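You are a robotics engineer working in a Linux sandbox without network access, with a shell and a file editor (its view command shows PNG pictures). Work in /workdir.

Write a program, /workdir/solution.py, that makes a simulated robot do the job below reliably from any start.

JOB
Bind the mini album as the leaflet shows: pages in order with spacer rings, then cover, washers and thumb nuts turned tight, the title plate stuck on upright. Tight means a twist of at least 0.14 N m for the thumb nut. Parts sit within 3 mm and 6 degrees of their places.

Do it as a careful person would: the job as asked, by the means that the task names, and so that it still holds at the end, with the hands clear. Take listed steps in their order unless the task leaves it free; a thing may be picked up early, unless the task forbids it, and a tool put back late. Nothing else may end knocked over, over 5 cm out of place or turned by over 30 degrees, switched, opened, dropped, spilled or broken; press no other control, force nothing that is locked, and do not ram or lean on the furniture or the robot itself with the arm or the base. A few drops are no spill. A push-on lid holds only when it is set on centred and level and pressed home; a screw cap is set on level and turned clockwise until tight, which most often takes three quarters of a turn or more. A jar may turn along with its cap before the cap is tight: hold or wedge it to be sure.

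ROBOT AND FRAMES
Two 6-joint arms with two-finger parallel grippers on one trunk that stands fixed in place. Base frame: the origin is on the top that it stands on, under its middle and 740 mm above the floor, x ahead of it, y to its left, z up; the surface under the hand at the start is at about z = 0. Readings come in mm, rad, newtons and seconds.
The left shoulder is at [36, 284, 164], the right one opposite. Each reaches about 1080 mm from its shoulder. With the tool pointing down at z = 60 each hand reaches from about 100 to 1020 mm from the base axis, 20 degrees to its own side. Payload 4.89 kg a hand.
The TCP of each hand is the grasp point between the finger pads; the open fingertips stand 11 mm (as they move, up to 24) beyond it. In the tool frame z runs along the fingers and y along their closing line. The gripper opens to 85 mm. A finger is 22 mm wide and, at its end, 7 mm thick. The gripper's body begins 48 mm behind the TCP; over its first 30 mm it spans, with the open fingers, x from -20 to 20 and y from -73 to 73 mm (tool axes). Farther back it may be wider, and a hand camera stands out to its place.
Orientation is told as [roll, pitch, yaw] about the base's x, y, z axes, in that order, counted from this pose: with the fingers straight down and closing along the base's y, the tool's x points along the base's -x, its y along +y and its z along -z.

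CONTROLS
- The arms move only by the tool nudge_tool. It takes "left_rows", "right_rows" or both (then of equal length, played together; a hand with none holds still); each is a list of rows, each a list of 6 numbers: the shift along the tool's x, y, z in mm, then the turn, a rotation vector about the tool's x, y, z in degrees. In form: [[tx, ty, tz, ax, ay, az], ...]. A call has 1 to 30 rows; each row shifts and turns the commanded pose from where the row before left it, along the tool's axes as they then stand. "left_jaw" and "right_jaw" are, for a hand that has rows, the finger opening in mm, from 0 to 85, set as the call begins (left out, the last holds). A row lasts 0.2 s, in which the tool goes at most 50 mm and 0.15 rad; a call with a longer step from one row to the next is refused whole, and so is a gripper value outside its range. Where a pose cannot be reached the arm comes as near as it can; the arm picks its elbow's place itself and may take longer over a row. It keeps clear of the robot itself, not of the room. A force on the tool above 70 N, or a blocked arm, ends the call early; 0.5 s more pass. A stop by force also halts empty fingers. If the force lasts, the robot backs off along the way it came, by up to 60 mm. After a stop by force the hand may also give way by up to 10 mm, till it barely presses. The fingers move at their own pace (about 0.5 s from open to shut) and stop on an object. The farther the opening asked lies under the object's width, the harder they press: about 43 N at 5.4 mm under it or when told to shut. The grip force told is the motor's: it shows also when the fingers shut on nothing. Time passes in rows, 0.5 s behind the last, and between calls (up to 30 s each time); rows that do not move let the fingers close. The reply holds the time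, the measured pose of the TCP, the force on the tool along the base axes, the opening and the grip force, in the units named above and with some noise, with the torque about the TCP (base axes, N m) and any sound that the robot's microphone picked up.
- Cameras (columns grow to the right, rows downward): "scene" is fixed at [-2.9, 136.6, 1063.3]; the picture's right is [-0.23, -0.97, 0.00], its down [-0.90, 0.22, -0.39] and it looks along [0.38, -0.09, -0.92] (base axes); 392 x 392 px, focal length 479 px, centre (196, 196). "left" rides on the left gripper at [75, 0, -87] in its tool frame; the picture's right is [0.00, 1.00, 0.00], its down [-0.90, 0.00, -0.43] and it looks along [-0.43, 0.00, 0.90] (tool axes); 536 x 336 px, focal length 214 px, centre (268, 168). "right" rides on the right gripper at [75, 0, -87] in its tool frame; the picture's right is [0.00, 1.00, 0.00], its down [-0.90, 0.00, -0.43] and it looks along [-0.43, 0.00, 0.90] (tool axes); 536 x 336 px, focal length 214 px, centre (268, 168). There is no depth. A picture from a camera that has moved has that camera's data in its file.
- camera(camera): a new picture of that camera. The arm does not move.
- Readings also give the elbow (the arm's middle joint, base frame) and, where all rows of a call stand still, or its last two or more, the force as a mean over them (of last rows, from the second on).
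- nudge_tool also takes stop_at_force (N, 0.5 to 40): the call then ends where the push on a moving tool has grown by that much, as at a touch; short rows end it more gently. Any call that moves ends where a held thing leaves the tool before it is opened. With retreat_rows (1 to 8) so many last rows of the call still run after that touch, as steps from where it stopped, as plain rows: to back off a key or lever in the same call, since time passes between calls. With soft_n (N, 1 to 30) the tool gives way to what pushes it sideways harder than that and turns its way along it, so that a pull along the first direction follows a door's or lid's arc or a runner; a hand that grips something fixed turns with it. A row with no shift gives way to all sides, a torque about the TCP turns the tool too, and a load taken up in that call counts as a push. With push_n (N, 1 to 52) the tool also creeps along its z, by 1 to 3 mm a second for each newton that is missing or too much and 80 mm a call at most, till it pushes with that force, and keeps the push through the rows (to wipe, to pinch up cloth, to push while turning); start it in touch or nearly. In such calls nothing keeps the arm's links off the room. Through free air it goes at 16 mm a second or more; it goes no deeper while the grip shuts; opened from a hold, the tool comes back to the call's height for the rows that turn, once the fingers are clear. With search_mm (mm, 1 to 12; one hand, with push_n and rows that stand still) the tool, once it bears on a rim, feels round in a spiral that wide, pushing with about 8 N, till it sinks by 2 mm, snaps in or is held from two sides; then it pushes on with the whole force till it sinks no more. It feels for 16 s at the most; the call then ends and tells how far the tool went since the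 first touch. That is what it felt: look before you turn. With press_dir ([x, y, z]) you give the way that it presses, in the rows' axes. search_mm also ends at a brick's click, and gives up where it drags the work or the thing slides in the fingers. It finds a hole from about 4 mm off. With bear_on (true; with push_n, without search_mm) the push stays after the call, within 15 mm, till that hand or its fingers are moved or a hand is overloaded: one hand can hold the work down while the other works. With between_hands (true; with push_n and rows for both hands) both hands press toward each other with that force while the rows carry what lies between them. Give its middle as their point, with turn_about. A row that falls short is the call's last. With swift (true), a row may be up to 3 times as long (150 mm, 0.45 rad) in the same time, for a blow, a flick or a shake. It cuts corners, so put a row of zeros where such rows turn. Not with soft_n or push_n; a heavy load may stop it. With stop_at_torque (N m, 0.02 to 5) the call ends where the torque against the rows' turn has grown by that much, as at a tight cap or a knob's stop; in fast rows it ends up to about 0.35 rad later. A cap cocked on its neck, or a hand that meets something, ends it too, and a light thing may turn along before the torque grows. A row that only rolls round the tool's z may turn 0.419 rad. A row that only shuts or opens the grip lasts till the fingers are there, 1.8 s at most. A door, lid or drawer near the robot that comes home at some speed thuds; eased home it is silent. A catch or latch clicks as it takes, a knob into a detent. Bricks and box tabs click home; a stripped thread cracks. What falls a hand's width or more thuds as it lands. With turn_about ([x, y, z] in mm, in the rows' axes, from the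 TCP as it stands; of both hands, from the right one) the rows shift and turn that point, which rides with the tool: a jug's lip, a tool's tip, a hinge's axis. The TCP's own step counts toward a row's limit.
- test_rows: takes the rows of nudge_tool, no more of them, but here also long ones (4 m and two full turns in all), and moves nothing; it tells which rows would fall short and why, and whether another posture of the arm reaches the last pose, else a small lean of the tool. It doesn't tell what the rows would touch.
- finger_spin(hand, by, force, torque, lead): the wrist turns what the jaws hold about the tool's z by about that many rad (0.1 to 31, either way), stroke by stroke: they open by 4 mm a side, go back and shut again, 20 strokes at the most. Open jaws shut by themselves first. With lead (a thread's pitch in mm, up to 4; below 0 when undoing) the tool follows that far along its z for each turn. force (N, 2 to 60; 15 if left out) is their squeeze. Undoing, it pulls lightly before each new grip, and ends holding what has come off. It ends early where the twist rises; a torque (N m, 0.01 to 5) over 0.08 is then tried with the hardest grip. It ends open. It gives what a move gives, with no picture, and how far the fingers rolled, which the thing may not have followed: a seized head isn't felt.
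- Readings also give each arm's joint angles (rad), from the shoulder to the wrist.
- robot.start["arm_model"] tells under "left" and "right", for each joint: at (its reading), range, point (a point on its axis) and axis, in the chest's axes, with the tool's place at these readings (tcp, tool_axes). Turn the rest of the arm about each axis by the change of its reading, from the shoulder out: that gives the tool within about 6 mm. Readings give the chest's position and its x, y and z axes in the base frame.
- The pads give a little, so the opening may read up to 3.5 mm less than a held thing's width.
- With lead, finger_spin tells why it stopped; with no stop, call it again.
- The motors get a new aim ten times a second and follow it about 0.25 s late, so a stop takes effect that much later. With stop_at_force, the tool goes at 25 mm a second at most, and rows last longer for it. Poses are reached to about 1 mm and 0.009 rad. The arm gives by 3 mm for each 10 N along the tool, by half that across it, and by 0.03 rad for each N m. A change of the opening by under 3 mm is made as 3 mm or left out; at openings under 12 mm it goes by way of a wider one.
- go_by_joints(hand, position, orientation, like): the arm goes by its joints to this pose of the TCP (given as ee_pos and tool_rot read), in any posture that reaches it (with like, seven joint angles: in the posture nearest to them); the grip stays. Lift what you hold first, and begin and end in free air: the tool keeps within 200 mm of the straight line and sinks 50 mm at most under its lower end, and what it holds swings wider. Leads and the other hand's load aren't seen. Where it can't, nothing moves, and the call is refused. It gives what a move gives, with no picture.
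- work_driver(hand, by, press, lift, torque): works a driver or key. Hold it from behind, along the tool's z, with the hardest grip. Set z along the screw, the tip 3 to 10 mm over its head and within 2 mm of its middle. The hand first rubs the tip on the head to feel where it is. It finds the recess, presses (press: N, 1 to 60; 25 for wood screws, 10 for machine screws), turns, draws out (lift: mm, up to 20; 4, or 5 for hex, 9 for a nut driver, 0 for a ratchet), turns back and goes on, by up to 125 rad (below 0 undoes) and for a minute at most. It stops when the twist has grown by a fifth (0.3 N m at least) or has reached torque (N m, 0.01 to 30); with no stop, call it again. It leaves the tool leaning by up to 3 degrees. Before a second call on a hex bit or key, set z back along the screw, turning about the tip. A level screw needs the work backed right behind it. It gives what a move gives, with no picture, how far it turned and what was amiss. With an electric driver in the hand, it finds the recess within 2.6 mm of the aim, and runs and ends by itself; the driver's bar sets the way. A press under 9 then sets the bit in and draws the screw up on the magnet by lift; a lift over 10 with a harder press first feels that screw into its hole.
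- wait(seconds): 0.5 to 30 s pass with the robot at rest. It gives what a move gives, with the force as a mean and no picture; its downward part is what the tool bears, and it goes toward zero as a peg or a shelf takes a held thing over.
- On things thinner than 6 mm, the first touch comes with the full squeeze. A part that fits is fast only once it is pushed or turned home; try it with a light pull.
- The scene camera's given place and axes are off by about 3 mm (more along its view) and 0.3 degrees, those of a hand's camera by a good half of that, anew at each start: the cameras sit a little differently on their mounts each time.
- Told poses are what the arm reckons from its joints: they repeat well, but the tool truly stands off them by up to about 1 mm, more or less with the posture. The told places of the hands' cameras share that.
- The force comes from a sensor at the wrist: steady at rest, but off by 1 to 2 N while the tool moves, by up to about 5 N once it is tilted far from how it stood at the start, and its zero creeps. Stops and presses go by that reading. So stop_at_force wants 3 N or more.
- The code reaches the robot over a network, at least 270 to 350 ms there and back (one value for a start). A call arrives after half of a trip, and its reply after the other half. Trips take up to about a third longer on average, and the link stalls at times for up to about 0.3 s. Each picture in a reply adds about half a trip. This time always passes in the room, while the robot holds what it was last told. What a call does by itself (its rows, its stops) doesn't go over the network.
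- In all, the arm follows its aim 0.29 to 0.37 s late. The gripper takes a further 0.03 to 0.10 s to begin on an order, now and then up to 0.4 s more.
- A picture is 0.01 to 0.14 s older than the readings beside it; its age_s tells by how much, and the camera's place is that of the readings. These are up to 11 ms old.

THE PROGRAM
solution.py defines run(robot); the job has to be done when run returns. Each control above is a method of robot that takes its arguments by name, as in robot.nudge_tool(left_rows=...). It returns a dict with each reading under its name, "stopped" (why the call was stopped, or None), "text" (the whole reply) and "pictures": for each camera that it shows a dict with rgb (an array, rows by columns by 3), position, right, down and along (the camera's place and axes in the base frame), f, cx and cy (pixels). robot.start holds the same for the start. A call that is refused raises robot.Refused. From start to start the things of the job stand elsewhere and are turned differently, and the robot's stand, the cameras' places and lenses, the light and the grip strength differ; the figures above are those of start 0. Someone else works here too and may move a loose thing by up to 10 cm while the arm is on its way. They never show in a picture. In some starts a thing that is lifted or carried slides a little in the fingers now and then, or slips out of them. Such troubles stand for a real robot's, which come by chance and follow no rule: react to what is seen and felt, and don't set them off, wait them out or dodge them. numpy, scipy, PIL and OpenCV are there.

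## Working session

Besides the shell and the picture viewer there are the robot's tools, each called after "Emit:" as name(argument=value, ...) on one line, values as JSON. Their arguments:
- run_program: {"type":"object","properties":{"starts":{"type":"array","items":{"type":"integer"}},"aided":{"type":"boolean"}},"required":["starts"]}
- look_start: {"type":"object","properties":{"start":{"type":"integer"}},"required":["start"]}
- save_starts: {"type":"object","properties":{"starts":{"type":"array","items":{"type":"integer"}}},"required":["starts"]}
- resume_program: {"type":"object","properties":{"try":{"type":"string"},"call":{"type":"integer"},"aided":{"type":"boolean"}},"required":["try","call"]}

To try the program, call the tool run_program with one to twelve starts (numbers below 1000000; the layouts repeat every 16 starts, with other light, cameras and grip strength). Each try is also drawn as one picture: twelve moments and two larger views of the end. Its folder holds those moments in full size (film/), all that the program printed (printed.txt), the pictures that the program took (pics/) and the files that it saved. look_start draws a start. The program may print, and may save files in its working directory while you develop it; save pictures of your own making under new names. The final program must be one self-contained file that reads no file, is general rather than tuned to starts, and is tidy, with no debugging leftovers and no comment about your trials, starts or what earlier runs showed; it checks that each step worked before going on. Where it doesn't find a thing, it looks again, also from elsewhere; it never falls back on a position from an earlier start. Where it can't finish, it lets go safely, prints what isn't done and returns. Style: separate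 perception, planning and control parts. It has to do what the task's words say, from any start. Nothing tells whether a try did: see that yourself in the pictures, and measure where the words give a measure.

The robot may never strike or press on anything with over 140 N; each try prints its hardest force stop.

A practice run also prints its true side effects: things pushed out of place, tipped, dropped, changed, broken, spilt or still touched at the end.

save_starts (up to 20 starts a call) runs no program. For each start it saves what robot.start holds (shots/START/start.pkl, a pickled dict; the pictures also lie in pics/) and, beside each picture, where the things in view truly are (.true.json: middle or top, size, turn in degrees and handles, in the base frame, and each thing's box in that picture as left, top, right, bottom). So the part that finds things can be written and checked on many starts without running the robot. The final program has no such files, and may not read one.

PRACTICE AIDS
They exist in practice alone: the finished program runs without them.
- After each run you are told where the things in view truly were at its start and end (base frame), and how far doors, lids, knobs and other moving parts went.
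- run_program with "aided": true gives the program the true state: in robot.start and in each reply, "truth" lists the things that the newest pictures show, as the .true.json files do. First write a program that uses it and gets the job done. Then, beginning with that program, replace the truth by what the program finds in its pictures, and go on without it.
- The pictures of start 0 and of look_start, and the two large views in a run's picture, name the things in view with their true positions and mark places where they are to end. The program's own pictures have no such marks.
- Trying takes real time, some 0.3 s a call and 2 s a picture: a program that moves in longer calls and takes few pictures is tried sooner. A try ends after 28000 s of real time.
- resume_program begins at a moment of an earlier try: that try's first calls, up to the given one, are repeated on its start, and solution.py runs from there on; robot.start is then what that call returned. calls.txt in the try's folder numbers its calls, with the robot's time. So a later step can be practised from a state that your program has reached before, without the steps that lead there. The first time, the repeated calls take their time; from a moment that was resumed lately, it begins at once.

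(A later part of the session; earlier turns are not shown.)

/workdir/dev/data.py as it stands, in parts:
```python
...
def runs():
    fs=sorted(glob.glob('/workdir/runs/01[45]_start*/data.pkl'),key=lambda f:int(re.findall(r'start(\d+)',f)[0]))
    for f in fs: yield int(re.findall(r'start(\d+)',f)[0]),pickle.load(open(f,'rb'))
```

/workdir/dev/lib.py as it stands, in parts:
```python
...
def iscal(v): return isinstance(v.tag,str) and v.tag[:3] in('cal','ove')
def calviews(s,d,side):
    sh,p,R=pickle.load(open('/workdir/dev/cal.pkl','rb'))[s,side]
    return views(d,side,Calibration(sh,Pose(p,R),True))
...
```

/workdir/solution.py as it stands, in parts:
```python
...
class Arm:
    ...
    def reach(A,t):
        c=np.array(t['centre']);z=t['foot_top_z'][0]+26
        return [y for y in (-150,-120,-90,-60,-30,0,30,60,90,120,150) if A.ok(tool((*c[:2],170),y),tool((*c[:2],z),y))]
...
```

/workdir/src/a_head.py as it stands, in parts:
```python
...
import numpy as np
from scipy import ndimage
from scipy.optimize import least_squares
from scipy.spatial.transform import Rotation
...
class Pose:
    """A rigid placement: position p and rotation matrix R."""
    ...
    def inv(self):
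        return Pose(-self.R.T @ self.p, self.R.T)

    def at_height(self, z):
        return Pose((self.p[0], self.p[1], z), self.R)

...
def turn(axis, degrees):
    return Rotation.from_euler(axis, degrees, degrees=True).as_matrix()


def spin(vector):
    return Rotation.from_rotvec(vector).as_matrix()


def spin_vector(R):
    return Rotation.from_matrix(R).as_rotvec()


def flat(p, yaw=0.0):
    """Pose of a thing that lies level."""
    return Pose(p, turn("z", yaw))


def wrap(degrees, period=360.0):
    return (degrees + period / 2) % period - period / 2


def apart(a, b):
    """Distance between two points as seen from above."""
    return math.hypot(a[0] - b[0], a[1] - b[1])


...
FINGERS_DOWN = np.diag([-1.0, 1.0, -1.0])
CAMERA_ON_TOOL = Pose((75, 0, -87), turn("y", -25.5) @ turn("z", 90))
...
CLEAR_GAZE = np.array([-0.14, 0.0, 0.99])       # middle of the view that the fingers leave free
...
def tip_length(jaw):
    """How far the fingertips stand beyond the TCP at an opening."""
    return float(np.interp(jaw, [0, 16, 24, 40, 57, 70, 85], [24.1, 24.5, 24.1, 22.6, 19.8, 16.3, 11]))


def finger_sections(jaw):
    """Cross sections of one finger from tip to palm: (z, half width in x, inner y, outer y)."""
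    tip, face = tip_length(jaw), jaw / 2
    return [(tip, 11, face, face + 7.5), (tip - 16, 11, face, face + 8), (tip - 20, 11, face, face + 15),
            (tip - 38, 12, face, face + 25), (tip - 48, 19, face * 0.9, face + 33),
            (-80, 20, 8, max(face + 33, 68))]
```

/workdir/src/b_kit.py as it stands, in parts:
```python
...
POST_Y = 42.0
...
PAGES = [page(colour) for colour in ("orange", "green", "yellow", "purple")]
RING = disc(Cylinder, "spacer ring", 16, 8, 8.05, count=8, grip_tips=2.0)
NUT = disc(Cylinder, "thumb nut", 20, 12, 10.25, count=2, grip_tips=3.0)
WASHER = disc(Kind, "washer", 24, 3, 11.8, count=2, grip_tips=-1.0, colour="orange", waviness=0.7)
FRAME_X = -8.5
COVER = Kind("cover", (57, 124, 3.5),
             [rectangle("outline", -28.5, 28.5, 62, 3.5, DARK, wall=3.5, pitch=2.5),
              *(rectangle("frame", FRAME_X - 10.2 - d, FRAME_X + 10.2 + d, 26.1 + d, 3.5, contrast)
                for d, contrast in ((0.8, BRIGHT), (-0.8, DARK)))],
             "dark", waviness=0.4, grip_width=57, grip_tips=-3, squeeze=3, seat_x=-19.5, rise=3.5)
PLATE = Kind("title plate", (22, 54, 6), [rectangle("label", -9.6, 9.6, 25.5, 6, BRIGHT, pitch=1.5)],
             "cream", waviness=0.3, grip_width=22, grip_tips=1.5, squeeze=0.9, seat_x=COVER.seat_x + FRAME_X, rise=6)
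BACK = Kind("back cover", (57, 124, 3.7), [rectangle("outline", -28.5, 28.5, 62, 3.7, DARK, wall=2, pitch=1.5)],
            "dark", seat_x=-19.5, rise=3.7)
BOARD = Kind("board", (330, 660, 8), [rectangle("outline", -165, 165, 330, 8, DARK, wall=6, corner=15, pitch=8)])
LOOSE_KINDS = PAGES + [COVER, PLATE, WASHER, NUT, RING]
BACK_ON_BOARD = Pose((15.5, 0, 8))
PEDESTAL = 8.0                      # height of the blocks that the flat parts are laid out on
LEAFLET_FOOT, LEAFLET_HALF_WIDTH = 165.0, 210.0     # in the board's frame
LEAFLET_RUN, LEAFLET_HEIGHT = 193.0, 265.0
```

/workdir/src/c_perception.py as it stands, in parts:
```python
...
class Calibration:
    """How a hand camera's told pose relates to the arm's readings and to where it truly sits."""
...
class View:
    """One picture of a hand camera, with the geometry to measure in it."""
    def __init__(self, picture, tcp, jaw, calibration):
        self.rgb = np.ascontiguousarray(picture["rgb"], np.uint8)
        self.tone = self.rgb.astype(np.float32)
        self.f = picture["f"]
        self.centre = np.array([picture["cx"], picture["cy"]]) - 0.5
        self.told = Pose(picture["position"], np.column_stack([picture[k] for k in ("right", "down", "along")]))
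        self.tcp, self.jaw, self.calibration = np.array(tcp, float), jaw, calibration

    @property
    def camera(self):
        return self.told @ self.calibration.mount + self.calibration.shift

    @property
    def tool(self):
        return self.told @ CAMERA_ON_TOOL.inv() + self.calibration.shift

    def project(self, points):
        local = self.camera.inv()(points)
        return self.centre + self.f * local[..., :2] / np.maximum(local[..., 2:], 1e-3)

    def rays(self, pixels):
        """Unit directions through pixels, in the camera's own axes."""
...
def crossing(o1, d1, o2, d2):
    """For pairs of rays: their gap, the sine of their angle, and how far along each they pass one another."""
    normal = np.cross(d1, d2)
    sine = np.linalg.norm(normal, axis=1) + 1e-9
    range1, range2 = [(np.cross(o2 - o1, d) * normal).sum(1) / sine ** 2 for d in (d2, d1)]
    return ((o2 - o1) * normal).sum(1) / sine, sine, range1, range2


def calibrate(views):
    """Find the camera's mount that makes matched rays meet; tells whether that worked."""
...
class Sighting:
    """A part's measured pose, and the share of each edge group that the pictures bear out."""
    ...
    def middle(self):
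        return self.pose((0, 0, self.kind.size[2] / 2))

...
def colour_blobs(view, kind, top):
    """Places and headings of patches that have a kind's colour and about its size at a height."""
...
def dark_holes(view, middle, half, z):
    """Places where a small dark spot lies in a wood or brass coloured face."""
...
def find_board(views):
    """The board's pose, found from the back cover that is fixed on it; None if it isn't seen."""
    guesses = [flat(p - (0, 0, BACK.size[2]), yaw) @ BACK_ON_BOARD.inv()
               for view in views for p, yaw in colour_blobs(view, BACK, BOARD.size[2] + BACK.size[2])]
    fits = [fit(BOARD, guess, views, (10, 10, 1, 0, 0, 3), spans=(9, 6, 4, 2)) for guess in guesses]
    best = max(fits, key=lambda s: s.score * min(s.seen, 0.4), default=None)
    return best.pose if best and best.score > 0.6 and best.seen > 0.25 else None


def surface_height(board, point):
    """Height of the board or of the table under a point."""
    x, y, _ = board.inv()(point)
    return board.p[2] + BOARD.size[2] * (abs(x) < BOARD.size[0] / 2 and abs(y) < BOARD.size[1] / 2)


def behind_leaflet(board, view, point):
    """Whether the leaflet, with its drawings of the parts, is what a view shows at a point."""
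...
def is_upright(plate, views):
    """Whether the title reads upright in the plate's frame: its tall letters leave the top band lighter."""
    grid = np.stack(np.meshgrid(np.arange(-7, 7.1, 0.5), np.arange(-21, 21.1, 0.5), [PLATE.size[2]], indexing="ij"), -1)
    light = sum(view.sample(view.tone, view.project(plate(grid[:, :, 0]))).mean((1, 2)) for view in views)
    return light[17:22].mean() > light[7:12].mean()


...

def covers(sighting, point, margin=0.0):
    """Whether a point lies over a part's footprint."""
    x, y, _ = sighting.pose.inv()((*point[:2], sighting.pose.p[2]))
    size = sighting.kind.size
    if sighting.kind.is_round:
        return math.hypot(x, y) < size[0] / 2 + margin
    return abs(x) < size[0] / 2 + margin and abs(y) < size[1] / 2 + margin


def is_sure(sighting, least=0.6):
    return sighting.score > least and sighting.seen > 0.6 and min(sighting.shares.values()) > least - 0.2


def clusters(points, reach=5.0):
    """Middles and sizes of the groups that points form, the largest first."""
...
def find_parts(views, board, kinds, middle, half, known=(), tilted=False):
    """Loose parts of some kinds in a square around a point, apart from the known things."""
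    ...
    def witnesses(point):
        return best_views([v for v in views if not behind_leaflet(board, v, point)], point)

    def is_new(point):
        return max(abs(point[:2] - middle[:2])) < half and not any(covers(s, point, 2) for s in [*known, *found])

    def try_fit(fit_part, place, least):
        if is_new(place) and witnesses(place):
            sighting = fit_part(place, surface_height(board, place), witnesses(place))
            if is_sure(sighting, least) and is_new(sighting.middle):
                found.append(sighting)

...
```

```bash
cd /workdir; python - <<'E'
s=open('src/c_perception.py').read()
old=s[s.index("    def try_fit(fit_part"):]
new='''    def accept(sightings, least):
        for sighting in sorted(sightings, key=lambda s: -s.score):
            if is_sure(sighting, least) and is_new(sighting.middle):
                found.append(sighting)

    def fits(fit_part, places):
        return [fit_part(p, surface_height(board, p), witnesses(p)) for p in places if is_new(p) and witnesses(p)]

    for kind, view in itertools.product([k for k in LOOSE_KINDS if k in kinds and k.colour], views):
        for place, yaw in colour_blobs(view, kind, top + PEDESTAL / 2 + kind.rise):
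            if not behind_leaflet(board, view, place):
                accept(fits(functools.partial(fit_flat_part, kind, yaw), [place]), 0.55)
    if RING not in kinds and NUT not in kinds:
        return found

    holes = [(view.camera.p, spot) for view in views for spot in dark_holes(view, middle, half + 20, top + 5)
             if is_new(spot) and not behind_leaflet(board, view, spot - (0, 0, top + 5))]
    eyes, spots = np.reshape(holes, (-1, 2, 3)).transpose(1, 0, 2)
    rays = (spots - eyes) / np.linalg.norm(spots - eyes, axis=1, keepdims=True)
    heights = np.array([surface_height(board, spot) + 9 for spot in spots])
    groups = clusters(eyes + rays * ((heights - eyes[:, 2]) / rays[:, 2])[:, None])[:80]
    accept(fits(fit_lying_disc, [place for place, votes in groups if len(witnesses(place)) <= 3 * votes]), 0.6)
    if tilted:
        i, j = np.nonzero(np.triu(np.linalg.norm(spots[:, None] - spots, axis=2) < 25, 1))
        gap, sine, along, _ = crossing(eyes[i], rays[i], eyes[j], rays[j])
        groups = clusters((eyes[i] + rays[i] * along[:, None])[(abs(gap) < 2) & (sine > 0.15)])
        accept(fits(fit_tilted_disc, [p for p, _ in groups if 4 < p[2] - surface_height(board, p) < 18]), 0.6)
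    return found
'''
s=s.replace(old,new)
s=s.replace('''    guesses = [flat(p - (0, 0, BACK.size[2]), yaw) @ BACK_ON_BOARD.inv()
               for view in views for p, yaw in colour_blobs(view, BACK, BOARD.size[2] + BACK.size[2])]
    fits = [fit(BOARD, guess, views, (10, 10, 1, 0, 0, 3), spans=(9, 6, 4, 2)) for guess in guesses]''','''    guesses = [flat(p - (0, 0, BACK.size[2]), yaw) @ BACK_ON_BOARD.inv()
               for view in views for p, yaw in colour_blobs(view, BACK, BOARD.size[2] + BACK.size[2])]
    fits = [fit(BOARD, guess, views, (10, 10, 0, 0, 0, 3), spans=(9, 6, 4, 2)) for guess in guesses]''')
s=s.replace('''def covers(sighting''','''def fit_again(part, views, spans=(4, 3, 2, 2)):
    """A part's pose measured anew near where it was seen."""
    lean = 15 * (not part.is_level)
    return fit(part.kind, part.pose, views, (4, 4, 1 + lean / 5, lean, lean, 4 * (not part.kind.is_round)), spans)


def fit_in_hand(kind, hold, view):
    """Where a held part sits in the tool's frame, given about where it should."""
    part = fit(kind, view.tool @ hold, [view], (2, 2, 0, 0, 0, 0 if kind.is_round else 0.5), spans=(5, 3, 2, 2))
    part.pose = view.tool.inv() @ part.pose
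    return part


def covers(sighting''')
s=s.replace('''    @property
    def score(self):''','''    @property
    def is_level(self):
        return self.pose.tilt < 10

    @property
    def score(self):''')
open('src/c_perception.py','w').write(s)
s=open('src/b_kit.py').read()
s=s.replace("grip_tips=-1.0, colour","grip_tips=-0.5, colour").replace("squeeze=0.9","squeeze=0.8").replace("count=8, grip_tips=2.0)","count=8, grip_tips=2.0, squeeze=16)")
s+='''WALL_X = 395.0
SHAFT_TOP, STUD_TOP = 63.0, 72.0    # heights over the table of a post's shoulder and of its threaded end


@dataclass(eq=False)
class Step:
    """A part, and its seat in the album's frame, whose origin is on the table midway between the posts."""
    kind: Kind
    seat: Pose

    def __str__(self):
        side = {1: " on the left post", -1: " on the right post", 0: ""}[int(np.sign(self.seat.p[1]))]
        return f"{self.kind.name}{side} at {self.seat.p[2]:.0f} mm"


def leaflet_steps():
    """The back cover, which is there already, and all that goes on it, in the leaflet's order."""
    steps, level = [], BOARD.size[2]
    for kind in (BACK, *(layer for sheet in PAGES for layer in (sheet, RING)), COVER, WASHER, NUT):
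        steps += [Step(kind, Pose((kind.seat_x, y, level))) for y in ((POST_Y, -POST_Y) if kind.is_round else (0,))]
        level += kind.rise
    return steps + [Step(PLATE, Pose((PLATE.seat_x, 0, level - NUT.rise - WASHER.rise)))]
'''
open('src/b_kit.py','w').write(s)
s=open('src/a_head.py').read()
s=s.replace("from scipy import ndimage\n","")
open('src/a_head.py','w').write(s)
E
cat > src/d_planning.py <<'E'


# ======================================================================================
# Planning: free space
# ======================================================================================

TRAVEL_HEIGHT = 122.0       # TCP height at which the fingers and their load clear the posts
JAW_ROOM = 11.0             # how much wider than a part the fingers stand around it


@dataclass
class Block:
    """An upright obstacle whose footprint is a rectangle with rounded corners."""
    pose: Pose
    half: tuple
    top: float
    radius: float = 0.0
    margin: float = 5.0         # the room that the hand likes to leave around it
    is_certain: bool = True

    def distance(self, points):
        """How far beside it the nearest of those points stays that don't pass over it."""
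        beyond = abs(self.pose.inv()(points[points[:, 2] < self.top + 0.5])[:, :2]) - self.half + self.radius
        gaps = np.linalg.norm(np.maximum(beyond, 0), axis=1) + np.minimum(beyond.max(1), 0) - self.radius
        return gaps.min(initial=np.inf)


def block_around(part):
    half = np.array(part.kind.size[:2]) / 2
    top = part.middle[2] + (part.kind.size[2] / 2 if part.is_level else half[0] + 1)
    return Block(flat(part.middle, part.pose.yaw), half, top, radius=half[0] * part.kind.is_round)


@functools.lru_cache
def hand_points(jaw):
    """Points on the fingers, the gripper's body, the camera and the wrist, in the tool's frame."""
    def grid(xs, ys, z):
        return [(x, y, z) for x in xs for y in ys]

    points = []
    for z, half, inner, outer in finger_sections(jaw)[:-1]:
        points += grid(np.linspace(-half, half, 5), (-outer, -inner, inner, outer), z)
    points += grid((-20, 0, 20), np.linspace(-73, 73, 7), -48) + grid((50, 75, 102), (-25, 0, 25), -66)
    points += [(radius * math.cos(a), radius * math.sin(a), z)
               for radius, z in ((48, -78), (66, -190)) for a in np.arange(12) * np.pi / 6]
    return np.array(points)


class Layout:
    """What is known of the workplace: the board, what stands around it, and the loose parts."""

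    def __init__(self, board):
        self.board = board
        self.loose = []
        self.back = Sighting(BACK, board @ BACK_ON_BOARD)
        self.fixtures = [Block(board, np.array(BOARD.size[:2]) / 2, BOARD.size[2], margin=3),
                         Block(self.back.pose, np.array(BACK.size[:2]) / 2 + 6, STUD_TOP + 4),
                         Block(board @ Pose((WALL_X + 200, 0, 0)), (200, 1000), 2000, margin=20)]
        for top in np.arange(10, LEAFLET_HEIGHT + 10, 10):
            depth = LEAFLET_RUN * (1 - (top - 10) / LEAFLET_HEIGHT)
            self.fixtures.append(Block(board @ Pose((LEAFLET_FOOT + LEAFLET_RUN - depth / 2, 0, 0)),
                                       (depth / 2, LEAFLET_HALF_WIDTH), top, margin=10))
        for side in (-1, 1):        # other people's things lie beside the board
            self.fixtures.append(Block(board @ Pose((0, side * 500, 0)), (220, 135), 120, margin=10, is_certain=False))

    def add(self, parts):
        self.loose += parts
        self.fixtures += [Block(p.pose, np.array(p.kind.size[:2]) / 2 - 3, p.pose.p[2] - 1) for p in parts
                          if p.is_level and p.pose.p[2] > surface_height(self.board, p.pose.p) + PEDESTAL / 2]

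    def obstacles(self, without=None):
        fixtures = [b for b in self.fixtures if without is None or apart(b.pose.p, without.pose.p) > 5]
        return fixtures + [block_around(p) for p in self.loose if p is not without]

    @property
    def home(self):
        return tool((*self.board.p[:2], 170))

    def route(self, start, goal):
        """Up, across and down again, keeping in front of the leaflet on the way."""
        ends = [pose.at_height(max(pose.p[2], TRAVEL_HEIGHT)) for pose in (start, goal)]
        gates = [pose + self.board.R[:, 0] * min(0, LEAFLET_FOOT - 25 - self.board.inv()(pose.p)[0]) for pose in ends]
        return [ends[0], *gates, ends[1], goal]


def crowding(pose, jaw, blocks):
    """How badly the hand would be hemmed in at a pose; infinite where it would touch something."""
    points, cost = pose(hand_points(jaw)), 0.0
    for block in blocks:
        distance = block.distance(points)
        if distance < 0.7 and block.is_certain:
            return math.inf
        cost += max(0.0, 1 - distance / block.margin) * (10 if block.is_certain else 1)
    return cost


# ======================================================================================
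# Planning: where to look from, how to grasp, where to set down
# ======================================================================================

# Views of the workplace: x and y of the target on the board, distance, yaw, lean, roll.
ALBUM_ORBIT = [(0, 0, 300, 0, 0, 0), (10, 0, 200, -60, 0, 0), (10, 0, 200, -120, 0, 0), (10, 0, 210, 0, -25, 0),
               (10, 0, 200, 0, 0, 20), (10, 0, 200, 0, 15, -20), (10, 0, 200, 60, 0, 0), (10, 0, 200, 120, 0, 0),
               (-20, 250, 310, 90, 15, 0)]
SURVEY = [ALBUM_ORBIT[0], (-170, 0, 300, 0, -25, 0), (-170, -170, 300, -20, -25, 0), (-20, -250, 310, -90, 15, 0),
          (150, -260, 320, -60, 15, 0), *ALBUM_ORBIT[1:-1], (-150, 200, 320, 120, 15, 0), ALBUM_ORBIT[-1],
          (150, 260, 320, 60, 15, 0)]
SECOND_SURVEY = [(x, y, 240, yaw, lean, 0) for x, y, yaw, lean in (
    (100, 130, 0, 0), (110, 300, 45, 10), (220, 290, 80, 10), (-30, 330, 30, -10), (-130, 230, 0, -30),
    (-230, 130, 0, -35), (-90, 80, 0, -10), (-220, -40, 0, -30), (-90, -100, 0, -10), (-200, -200, -20, -25),
    (-60, -300, -45, 0), (110, -300, -60, 10), (220, -290, -80, 10), (100, -130, 0, 0), (90, 0, 0, 0))]
OVERVIEWS = [tool((380, 40, 320)), tool((380, 160, 340)), tool((380, -80, 340)), tool((450, 40, 380), lean=10)]


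def look_pose(target, distance, yaw=0.0, lean=0.0, roll=0.0):
    """Tool pose whose camera has a point in the clear part of its picture."""
    R = tool((0, 0, 0), yaw, lean, roll).R
    return Pose(np.asarray(target) - R @ (CAMERA_ON_TOOL.p + distance * CLEAR_GAZE), R)


def survey_poses(board, views):
    return [look_pose(board((x, y, BOARD.size[2])), *rest) for x, y, *rest in views]


def search_poses(layout, point):
    """Poses with room for the hand from which the surroundings of a point are seen."""
    target = (*point[:2], BOARD.size[2])
    poses = [look_pose(target, 250, yaw, lean) for yaw, lean in
             ((-70, 10), (-35, -20), (0, 10), (0, -25), (35, -20), (70, 10), (115, 20))]
    return [pose for pose in poses if crowding(pose + (0, 0, -20), 85, layout.fixtures) < 1]


def album_poses(album, level):
    """Two poses from which the top of the stack is seen from almost straight above."""
    return [tool(album((30, y, max(level + 80, TRAVEL_HEIGHT))), album.yaw) for y in (28, -28)]


def park_pose(side, swing=0.0):
    """An arm's waiting pose, high up; a swing inward takes its shoulder out of the other arm's way."""
    x, y, _ = turn("z", -swing) @ (430, -133, 0)
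    sign = 1 if side == "left" else -1
    return tool((60 + x, sign * (420 + y), 600), -sign * swing)


@dataclass(eq=False)
class Grasp:
    """A way to take a part: the tool's yaw, and how far toward the camera the part lies in the fingers."""
    part: Sighting
    yaw: float
    shift: float
    floor: float

    @property
    def opening(self):
        return self.part.kind.grip_width + JAW_ROOM

    @property
    def pose(self):
        kind, part = self.part.kind, self.part
        yaw = self.yaw if kind.is_round else self.yaw + wrap(part.pose.yaw + 90 - self.yaw, 180)
        foot = part.pose.p[2] if part.is_level else self.floor
        height = max(foot + kind.grip_tips, self.floor + 1.3) + tip_length(kind.grip_width)
        return tool(part.pose((kind.grip_x, 0, kind.size[2] / 2)), yaw).at_height(height) @ Pose((-self.shift, 0, 0))

    @property
    def hold(self):
        """The part's pose in the tool's frame; a round part that lies level is counted as turned with the tool."""
        hold = self.pose.inv() @ self.part.pose
        return Pose(hold.p, FINGERS_DOWN) if self.part.kind.is_round and self.part.is_level else hold

    @property
    def suits_album(self):
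        """A ring has to sit toward the pads' front edge, which else would meet the page's photo."""
        return self.part.is_level and (1 <= self.shift <= 4 if self.part.kind is RING else self.shift == 0)

    def look_poses(self, is_cramped):
        return [self.pose @ Pose((0 if is_cramped else -45, 0, -95)), self.pose @ Pose((0, 0, -35))]


def plan_grasps(layout, part):
    """All grasps of a part for which the hand has room, the best first."""
    if not part.kind.is_round:
        ways = [(wrap(part.pose.yaw + side), 0) for side in (90, -90)]
    elif part.is_level:
        shifts = (1.5, 4, -5, 6.5) if part.kind is RING else (0, -4, 4)
        ways = itertools.product(range(-150, 151, 15), shifts)
    else:
        axis = part.pose.R[:, 2]
        yaws = [wrap(math.degrees(math.atan2(axis[1], axis[0])) + a) for a in (0, 180, -10, 10, 170, 190)]
        ways = itertools.product(yaws, np.arange(-8, 9, 1.0))
    blocks, ranked = layout.obstacles(without=part), []
    for yaw, shift in ways:
        grasp = Grasp(part, yaw, shift, surface_height(layout.board, part.middle))
        cost = crowding(grasp.pose, grasp.opening, blocks) + abs(yaw - 1) / 60 + 0.7 * abs(shift)
        cost += 15 * (not grasp.suits_album) + (not part.is_level) * 20 * abs(grasp.hold.R[1, 2])
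        if cost < math.inf:
            ranked.append((cost, grasp))
    return [grasp for _, grasp in sorted(ranked, key=lambda entry: entry[0])]


def plan_set_downs(layout, grasp):
    """Tool poses that leave a held part lying flat: where it came from, or on a free spot of the board."""
    kind, hold = grasp.part.kind, grasp.hold
    if not isinstance(kind, Cylinder):
        return [grasp.pose]
    lean = min((0, -20, 20, -45), key=lambda a: max((tool((0, 0, 0), lean=a) @ hold).tilt, 35) + abs(a) / 10)
    R, blocks, ranked = tool((0, 0, 0), lean=lean).R, layout.obstacles(), []
    lowest = min((hand_points(grasp.opening) @ R.T)[:, 2].min(), (R @ hold.p)[2])
    for x, y in itertools.product(range(-110, 111, 20), range(-130, 131, 20)):
        spot = layout.board((x, y, BOARD.size[2] + 1))
        room = min(block.distance(spot[None]) for block in blocks)
        pose = Pose(spot - R @ hold.p, R).at_height(spot[2] - lowest)
        ranked.append((crowding(pose, grasp.opening, blocks) - min(room, 50) + math.hypot(x + 70, y) / 30, pose))
    return [pose for cost, pose in sorted(ranked, key=lambda entry: entry[0])[:12] if cost < math.inf]
E
cat > src/e_control.py <<'E'


# ======================================================================================
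# Control: one arm
# ======================================================================================

STILL = [0.0] * 6
MOST_ROWS = 30


class Mishap(Exception):
    """Something went wrong that another attempt may mend."""


class Arm:
    """Moves an arm through poses of the base frame, keeping track of its commanded pose."""

    def __init__(self, robot, side):
        self.robot, self.side, self.reply = robot, side, robot.start
        self.aim = self.pose
        self.calibration = Calibration()

    def reading(self, name):
        return self.reply[f"{self.side}_{name}"]

    @property
    def pose(self):
        return Pose(self.reading("ee_pos"), Rotation.from_euler("xyz", self.reading("tool_rot")).as_matrix() @ FINGERS_DOWN)

    @property
    def opening(self):
        return self.reading("gripper_width")

    def look(self):
        picture = self.robot.camera(camera=self.side)["pictures"][self.side]
        return View(picture, self.pose.p, self.opening, self.calibration)

    def rows_along(self, path, step=45.0, swing=0.13):
        """Rows that lead through poses in straight lines; large turns go by way of yaw 0, not of 180."""
        rows, start = [], self.aim
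        for goal in path:
            halfway = [tool((start.p + goal.p) / 2, (start.yaw + goal.yaw) / 2)] * (abs(start.yaw - goal.yaw) > 150)
            for end in halfway + [goal]:
                shift, twist = start.R.T @ (end.p - start.p), spin_vector(start.R.T @ end.R)
                count = math.ceil(max(np.linalg.norm(shift) / step, np.linalg.norm(twist) / swing) - 1e-6)
                rows += [np.r_[spin(twist * i / count).T @ shift / count, np.degrees(twist) / count].tolist()
                         for i in range(count)]
                start = end
        return rows or [STILL]

    def can_reach(self, *path):
        try:
            reply = self.robot.test_rows(**{f"{self.side}_rows": self.rows_along(path, 400, 1.5)})
        except self.robot.Refused:
            return False
        return "every row is in reach" in reply["text"]

    def play(self, rows, jaw=None, **options):
        """Run rows; gives the reason if they were stopped."""
        if jaw is not None:
            options[f"{self.side}_jaw"] = float(np.clip(jaw, 0, 85))
        for first in range(0, len(rows), MOST_ROWS):
            self.reply = self.robot.nudge_tool(**{f"{self.side}_rows": rows[first:first + MOST_ROWS]}, **options)
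            if self.reply["stopped"]:
                break
        return self.reply["stopped"]

    def give_up_move(self, reason):
        self.aim = self.pose
        raise Mishap(f"the {self.side} arm stopped: {reason}")

    def move(self, *path, jaw=None):
        """Go through poses where nothing is to be touched."""
        stop, goal = self.play(self.rows_along(path) + [STILL], jaw), path[-1]
        error, twist = self.pose.p - goal.p, spin_vector(self.pose.R @ goal.R.T)
        if stop or max(abs(error)) > 3 or max(abs(twist)) > 0.03:
            self.give_up_move(stop or "it fell short")
        gain = 0.2 * (np.linalg.norm(self.reading("ft_force")) < 2.5)
        self.aim = Pose(goal.p + gain * error, spin(gain * twist) @ goal.R)

    def lower(self, z, step=0.6, force=3.0):
        """Go straight down to a height, by steps that set the pace; tells whether something was touched."""
        if z > self.aim.p[2]:
            return False
        stop = self.play(self.rows_along([self.aim.at_height(z)], step), stop_at_force=force)
        if stop and "as much" not in stop:
            self.give_up_move(stop)
        self.aim = self.aim.at_height(self.pose.p[2] if stop else z)
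        return bool(stop)

    def set_jaw(self, opening):
        if self.play([STILL] * 3, opening):
            self.aim = self.pose

    def push(self, rows, force):
        """Run rows that end where they began while bearing down with a force."""
        stop = self.play(rows, push_n=force)
        if stop:
            self.give_up_move(stop)
        self.aim = self.aim.at_height(self.pose.p[2])

    def spin_nut(self, pitch):
        """Turn a nut clockwise stroke by stroke; tells whether it has come to bear."""
        self.reply = self.robot.finger_spin(hand=self.side, by=31, force=15, torque=0.2, lead=pitch)
        self.aim = self.pose
        return bool(self.reply["stopped"])


# ======================================================================================
# Control: handling the parts
# ======================================================================================

SEARCH_PATTERN = [(0, 0, 0)] + [(radius * math.cos(a), radius * math.sin(a), 0)
                                for radius, first in ((1.4, 0), (2.4, 30), (2.8, 0))
                                for a in np.radians(np.arange(first, 360, 60))]
THREAD_PITCH = 0.8
TIGHT_TWIST, FINAL_TWIST = 0.14, 0.19       # N m: what the job asks for, and what is aimed at
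STICKING_FORCE = 20.0


def is_gripping(arm, kind):
    return abs(arm.opening - kind.grip_width) < 2


def take(arm, grasp):
    """Lower the open fingers around a part, close them and check that it is between them."""
    pose, kind = grasp.pose, grasp.part.kind
    arm.move(pose + (0, 0, kind.size[2] + 8))
    if arm.lower(pose.p[2], step=2.0, force=5) and arm.aim.p[2] > pose.p[2] + 1:
        raise Mishap("the fingers met something on their way down")
    if kind is PLATE:
        arm.set_jaw(kind.grip_width + 4)
    arm.set_jaw(kind.grip_width - kind.squeeze)
    if not is_gripping(arm, kind):
        arm.set_jaw(grasp.opening)
        raise Mishap("the fingers didn't close on it")


def let_go(arm, kind):
    arm.set_jaw(kind.grip_width + 8)
    arm.move(arm.aim @ Pose((0, 0, -25)))


def wiggle(arm, radius):
    """Circle under a light push, so that a part caught on a post's shoulder drops over it."""
    t = np.arange(21)
    spiral = np.minimum(t / 18 * radius, (20 - t) / 2)[:, None] * np.column_stack([np.cos(0.9 * t), np.sin(0.9 * t)])
    arm.push([[*shift, 0, 0, 0, 0] for shift in np.diff(spiral, axis=0).tolist()], 2.5)


def find_studs(arm, pose, height):
    """Feel the held part's holes onto the studs, whose ends it meets with the TCP at a height."""
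    for offset in SEARCH_PATTERN:
        arm.move(arm.aim.at_height(height + 2.5), (pose + offset).at_height(height + 2.5))
        if not arm.lower(height - 3.5):
            return
    raise Mishap("its holes didn't find the studs")


def slide_down(arm, shoulder, seat):
    """Slide the held part over the posts' shoulders and down to its seat, both given as TCP heights."""
    arm.lower(shoulder + 2, step=2.0, force=5)
    for radius in (0.8, 1.2, 1.5, 1.9, 1.2, 1.9):
        is_caught = (arm.lower(max(shoulder - 3.5, seat + 2)) or arm.lower(seat + 3.5, step=2.5, force=5)
                     or arm.lower(seat - 4, step=0.7))
        if not is_caught:
            raise Mishap("nothing was felt at its seat")
        if arm.aim.p[2] < seat + 1.5:
            return
        wiggle(arm, radius)
    raise Mishap("it stuck on the posts")


def twist_tight(arm, pose):
    """Grip a nut hard and turn it in small steps up to the final twist; gives the twist that it bore."""
    arm.move(pose @ Pose(R=turn("z", -45)), jaw=NUT.grip_width + JAW_ROOM)
    arm.set_jaw(0)
    twists = [0.0, 0.0]
    if is_gripping(arm, NUT):
        idle = arm.reading("torque")[2]
        while len(twists) < 36 and min(twists[-2:]) < FINAL_TWIST:
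            degrees = 1.0 if twists[-1] > TIGHT_TWIST + 0.03 or len(twists) < 6 else 3.0
            arm.play([[0, 0, 0, 0, 0, degrees], STILL])
            arm.aim = arm.aim @ Pose(R=turn("z", degrees))
            twists.append(arm.reading("torque")[2] - idle)
    arm.set_jaw(NUT.grip_width + JAW_ROOM)
    return max(map(min, zip(twists, twists[1:])))


def press_on(arm, pose):
    """Press with the shut fingertips, which meet the work with the tool at a pose."""
    arm.move(pose + (0, 0, 5))
    if not arm.lower(pose.p[2] - 3):
        raise Mishap("nothing was felt under the fingertips")
    arm.push([STILL] * 20, STICKING_FORCE)
    arm.move(arm.aim.at_height(pose.p[2] + 5))
E
cat > src/f_job.py <<'E'


# ======================================================================================
# The job
# ======================================================================================

ATTEMPTS = 9


class Unfinished(Exception):
    """The job can't be taken any further."""


class Job:
    """Works through the leaflet with one arm at a time, while the other waits out of the way."""

    def __init__(self, robot):
        self.arm, self.other = Arm(robot, "left"), Arm(robot, "right")
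        self.other_swing = 0
        self.sheet, *self.to_do = leaflet_steps()       # the uppermost flat part, and what is to come
        self.nuts = [step for step in self.to_do if step.kind is NUT]
        self.layout = self.album = self.grasp = None

    def run(self):
        self.find_workplace()
        while self.to_do:
            step = self.to_do[0]
            self.bind(step)
            if step is self.nuts[-1]:
                self.check_nuts()
            self.to_do.pop(0)

    # -- the two arms

    def travel(self, goal, jaw=None):
        self.arm.move(*self.layout.route(self.arm.aim, goal), jaw=jaw)

    def swing_other(self, swing):
        if swing != self.other_swing:
            self.travel(self.layout.home)
            self.other.move(park_pose(self.other.side, swing))
            self.other_swing = swing

    def use_arm(self, side):
        if side != self.arm.side:
            self.swing_other(0)
            self.travel(self.layout.home)
            self.arm.move(park_pose(self.arm.side))
            self.arm, self.other = self.other, self.arm
            self.arm.move(self.layout.home + (40, 0, 80))
            if not self.arm.calibration.done:
                calibrate(self.look_from(survey_poses(self.layout.board, ALBUM_ORBIT)))
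            self.measure_album()

    # -- looking

    def look_from(self, poses):
        """Pictures from those of some poses high over the work that the arm can reach."""
        views = []
        for pose in poses:
            if self.arm.can_reach(pose):
                self.arm.move(pose, jaw=85)
                views.append(self.arm.look())
        return views

    def find_workplace(self):
        self.other.move(self.other.aim.at_height(400), park_pose(self.other.side))
        self.arm.move(self.arm.aim.at_height(max(self.arm.aim.p[2], 320)))
        views, board = [], None
        for pose in OVERVIEWS:
            if board is None:
                views += self.look_from([pose])
                board = find_board(views)
        if board is None:
            raise Unfinished("the board with the back cover isn't to be seen")
        views += self.look_from(survey_poses(board, SURVEY))
        if not calibrate(views):
            views += self.look_from(survey_poses(board, SECOND_SURVEY))
            calibrate(views)
        self.layout = Layout(fit(BOARD, board, views, (10, 10, 0, 0, 0, 3)).pose)
        self.album = self.layout.back.pose @ self.sheet.seat.inv()
        self.take_stock(views, self.layout.board.p, 450)
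        self.arm.move(self.layout.home)
        self.measure_album()

    def missing_kinds(self):
        """Kinds of which fewer parts are known than are still to be bound."""
        return [kind for kind in LOOSE_KINDS
                if sum(p.kind is kind for p in self.layout.loose) < sum(s.kind is kind for s in self.to_do)]

    def take_stock(self, views, middle, half):
        """Add the missing parts that some views show around a point to the layout."""
        layout = self.layout
        for tilted in (False, True):
            found = find_parts(views, layout.board, self.missing_kinds(), middle, half, [layout.back, *layout.loose], tilted)
            for part in sorted(found, key=lambda p: -p.score - 0.2 * (surface_height(layout.board, p.middle) > 0)):
                if part.kind in self.missing_kinds():
                    layout.add([part])

    def search(self, poses, middle, half):
        self.swing_other(0)
        self.travel(self.layout.home)
        views = self.look_from(poses)
        self.arm.move(self.layout.home)
        self.take_stock(views, middle, half)

    def look_for(self, kind):
        """A loose part of a kind, the surest and nearest first; looks over the workplace again if none is known."""
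        for views in (None, SURVEY, SECOND_SURVEY):
            if views:
                self.use_arm("left")
                self.search(survey_poses(self.layout.board, views), self.layout.board.p, 480)
            parts = [p for p in self.layout.loose if p.kind is kind]
            if parts:
                return sorted(parts, key=lambda p: (not p.is_level, p.score < 0.7, apart(p.middle, self.album.p)))
        raise Unfinished(f"no loose {kind.name} is to be seen")

    def view_album(self):
        views = []
        for pose in sorted(album_poses(self.album, self.sheet.seat.p[2]), key=lambda p: apart(p.p, self.arm.aim.p)):
            self.travel(pose, jaw=70)
            views.append(self.arm.look())
        return views

    def fit_seated(self, step, views):
        """A part's sighting at its seat, or None if it isn't seen there."""
        seat = self.album.at_height(0) @ step.seat
        part = fit(step.kind, seat, views, (2, 2, 1, 0, 0, 2 * (not step.kind.is_round)), skip="hole")
        is_there = (is_sure(part, 0.5) and np.linalg.norm(part.pose.p - seat.p) < 2.5
                    and abs(wrap(part.pose.yaw - seat.yaw)) < 4)
        return part if is_there else None

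    def measure_album(self, views=None):
        """Measure where the posts stand from the uppermost flat part."""
        sheet = self.fit_seated(self.sheet, views or self.view_album())
        if sheet:
            self.album = sheet.pose @ self.sheet.seat.inv()

    def is_bound(self, step):
        views = self.view_album()
        part = self.fit_seated(step, views)
        if not part:
            views = self.look_from([look_pose(self.album(step.seat.p), 190, yaw) for yaw in (-50, 50)])
            part = self.fit_seated(step, views)
        if part and not step.kind.is_round and step.kind is not PLATE:
            self.sheet = step
        self.measure_album(views)
        return bool(part) and (step.kind is not PLATE or is_upright(part.pose, views))

    # -- fetching

    def reachable_grasp(self, grasps, step):
        """The first grasp that the working arm can look at, reach and bring to the album, with its look poses."""
        route = self.layout.route
        for grasp in grasps:
            over_album = (self.album @ step.seat @ grasp.hold.inv()).at_height(TRAVEL_HEIGHT)
            goal = over_album if grasp.suits_album else self.layout.home
            for is_cramped in (False, True):
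                far, near = grasp.look_poses(is_cramped)
                if crowding(far, grasp.opening, self.layout.fixtures) < 3 + 10 * is_cramped and self.arm.can_reach(
                        *route(self.arm.aim, far), near, grasp.pose, *route(grasp.pose, goal)):
                    return grasp, is_cramped
        return None

    def choose_grasp(self, step):
        """Choose a part, an arm and a grasp, and bring that arm into play."""
        parts = self.look_for(step.kind)
        plans = functools.lru_cache(functools.partial(plan_grasps, self.layout))
        turns = [(side, swing) for side in ("left", "right") for swing in (0, 45)]
        for side, swing in sorted(turns, key=lambda t: t != (self.arm.side, self.other_swing)):
            self.use_arm(side)
            self.swing_other(swing)
            for part in parts:
                best_by_yaw = {grasp.yaw: grasp for grasp in reversed(plans(part))}
                choice = self.reachable_grasp([g for g in plans(part) if best_by_yaw[g.yaw] is g], step)
                if choice:
                    return choice
        self.layout.loose.remove(parts[0])
        raise Mishap("neither hand can get at it")

    def fetch(self, step):
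        """Look closely at a part, pick it up and keep the grasp."""
        grasp, is_cramped = self.choose_grasp(step)
        first_seen, views = grasp.part, []
        self.layout.loose.remove(first_seen)
        for n, spans in enumerate(((7, 5, 3, 2), (4, 3, 2, 2))):
            pose = grasp.look_poses(is_cramped)[n]
            self.arm.move(*([pose] if views else self.layout.route(self.arm.aim, pose)), jaw=grasp.opening)
            views.append(self.arm.look())
            grasp.part = fit_again(grasp.part, views, spans)
            if not is_sure(grasp.part) or apart(grasp.part.middle, first_seen.middle) > 6:
                self.search(search_poses(self.layout, first_seen.middle), first_seen.middle, 140)
                raise Mishap("it isn't where it was seen")
        if not grasp.part.is_level:
            grasp = next((g for g in plan_grasps(self.layout, grasp.part) if abs(g.yaw - grasp.yaw) < 30), grasp)
        self.grasp = grasp
        take(self.arm, grasp)

    def set_down(self):
        """Lay the held part down flat and note where."""
        grasp, kind = self.grasp, self.grasp.part.kind
        for pose in plan_set_downs(self.layout, grasp):
            above = pose + (0, 0, 20)
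            if self.arm.can_reach(*self.layout.route(self.arm.aim, above), pose):
                self.travel(above)
                self.arm.lower(pose.p[2] - (0.5 if kind is PLATE else 3), step=0.8)
                self.arm.move(self.arm.aim + (0, 0, 0.5))
                let_go(self.arm, kind)
                return
        raise Unfinished(f"there is no place to set down the {kind.name}")

    def recover(self):
        """Get the hand free after a mishap, and find the part that it was working with."""
        grasp = self.grasp
        if grasp is None:
            self.travel(self.layout.home)
            return
        if is_gripping(self.arm, grasp.part.kind):
            self.set_down()
        self.grasp, last_place = None, self.arm.aim.p
        self.search(search_poses(self.layout, last_place), last_place, 160)

    # -- binding

    def checked_hold(self):
        """Where the part sits in the fingers by a new picture."""
        kind, hold = self.grasp.part.kind, self.grasp.hold
        part = fit_in_hand(kind, hold, self.arm.look())
        if not is_gripping(self.arm, kind) or part.score < 0.4 or np.linalg.norm(part.pose.p - hold.p) > 1.8:
            raise Mishap("it has shifted in the fingers")
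        return part.pose

    def put_on(self, step):
        """Carry the held part to the album and let it go on its seat."""
        arm, kind, seat = self.arm, step.kind, self.album @ step.seat
        self.travel((seat @ self.grasp.hold.inv()).at_height(TRAVEL_HEIGHT))
        seated = seat @ self.checked_hold().inv()
        rise = seated.p[2] - step.seat.p[2]
        if kind is PLATE:
            arm.move(seated + (0, 0, 4))
            arm.lower(seated.p[2] - 0.7)
        else:
            find_studs(arm, seated, STUD_TOP + rise)
            if kind is NUT:
                arm.lower(SHAFT_TOP + rise, force=4)
            else:
                slide_down(arm, SHAFT_TOP + rise, seated.p[2])
        if not is_gripping(arm, kind):
            raise Mishap("it has left the fingers")
        self.grasp = None
        if kind is NUT:
            self.screw_down(step)
        let_go(arm, kind)
        if kind is PLATE:
            self.stick_on(step)

    def nut_pose(self, step):
        return tool(self.album(step.seat.p + (0, 0, NUT.grip_tips + tip_length(NUT.grip_width))), self.album.yaw)

    def screw_down(self, step):
        for _ in range(7):
            if self.arm.spin_nut(THREAD_PITCH):
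                break
        self.tighten(step)

    def tighten(self, step):
        for _ in range(4):
            if twist_tight(self.arm, self.nut_pose(step)) > TIGHT_TWIST + 0.03:
                return
        raise Unfinished(f"the {step} doesn't turn tight")

    def check_nuts(self):
        """Try both nuts again, since drawing one tight can slacken the other."""
        for step in self.nuts:
            self.travel(self.nut_pose(step), jaw=NUT.grip_width + JAW_ROOM)
            self.tighten(step)

    def stick_on(self, step):
        self.arm.set_jaw(0)
        for y in (0, 14, -14):
            top = self.album(step.seat.p + (0, y, PLATE.size[2] + tip_length(0)))
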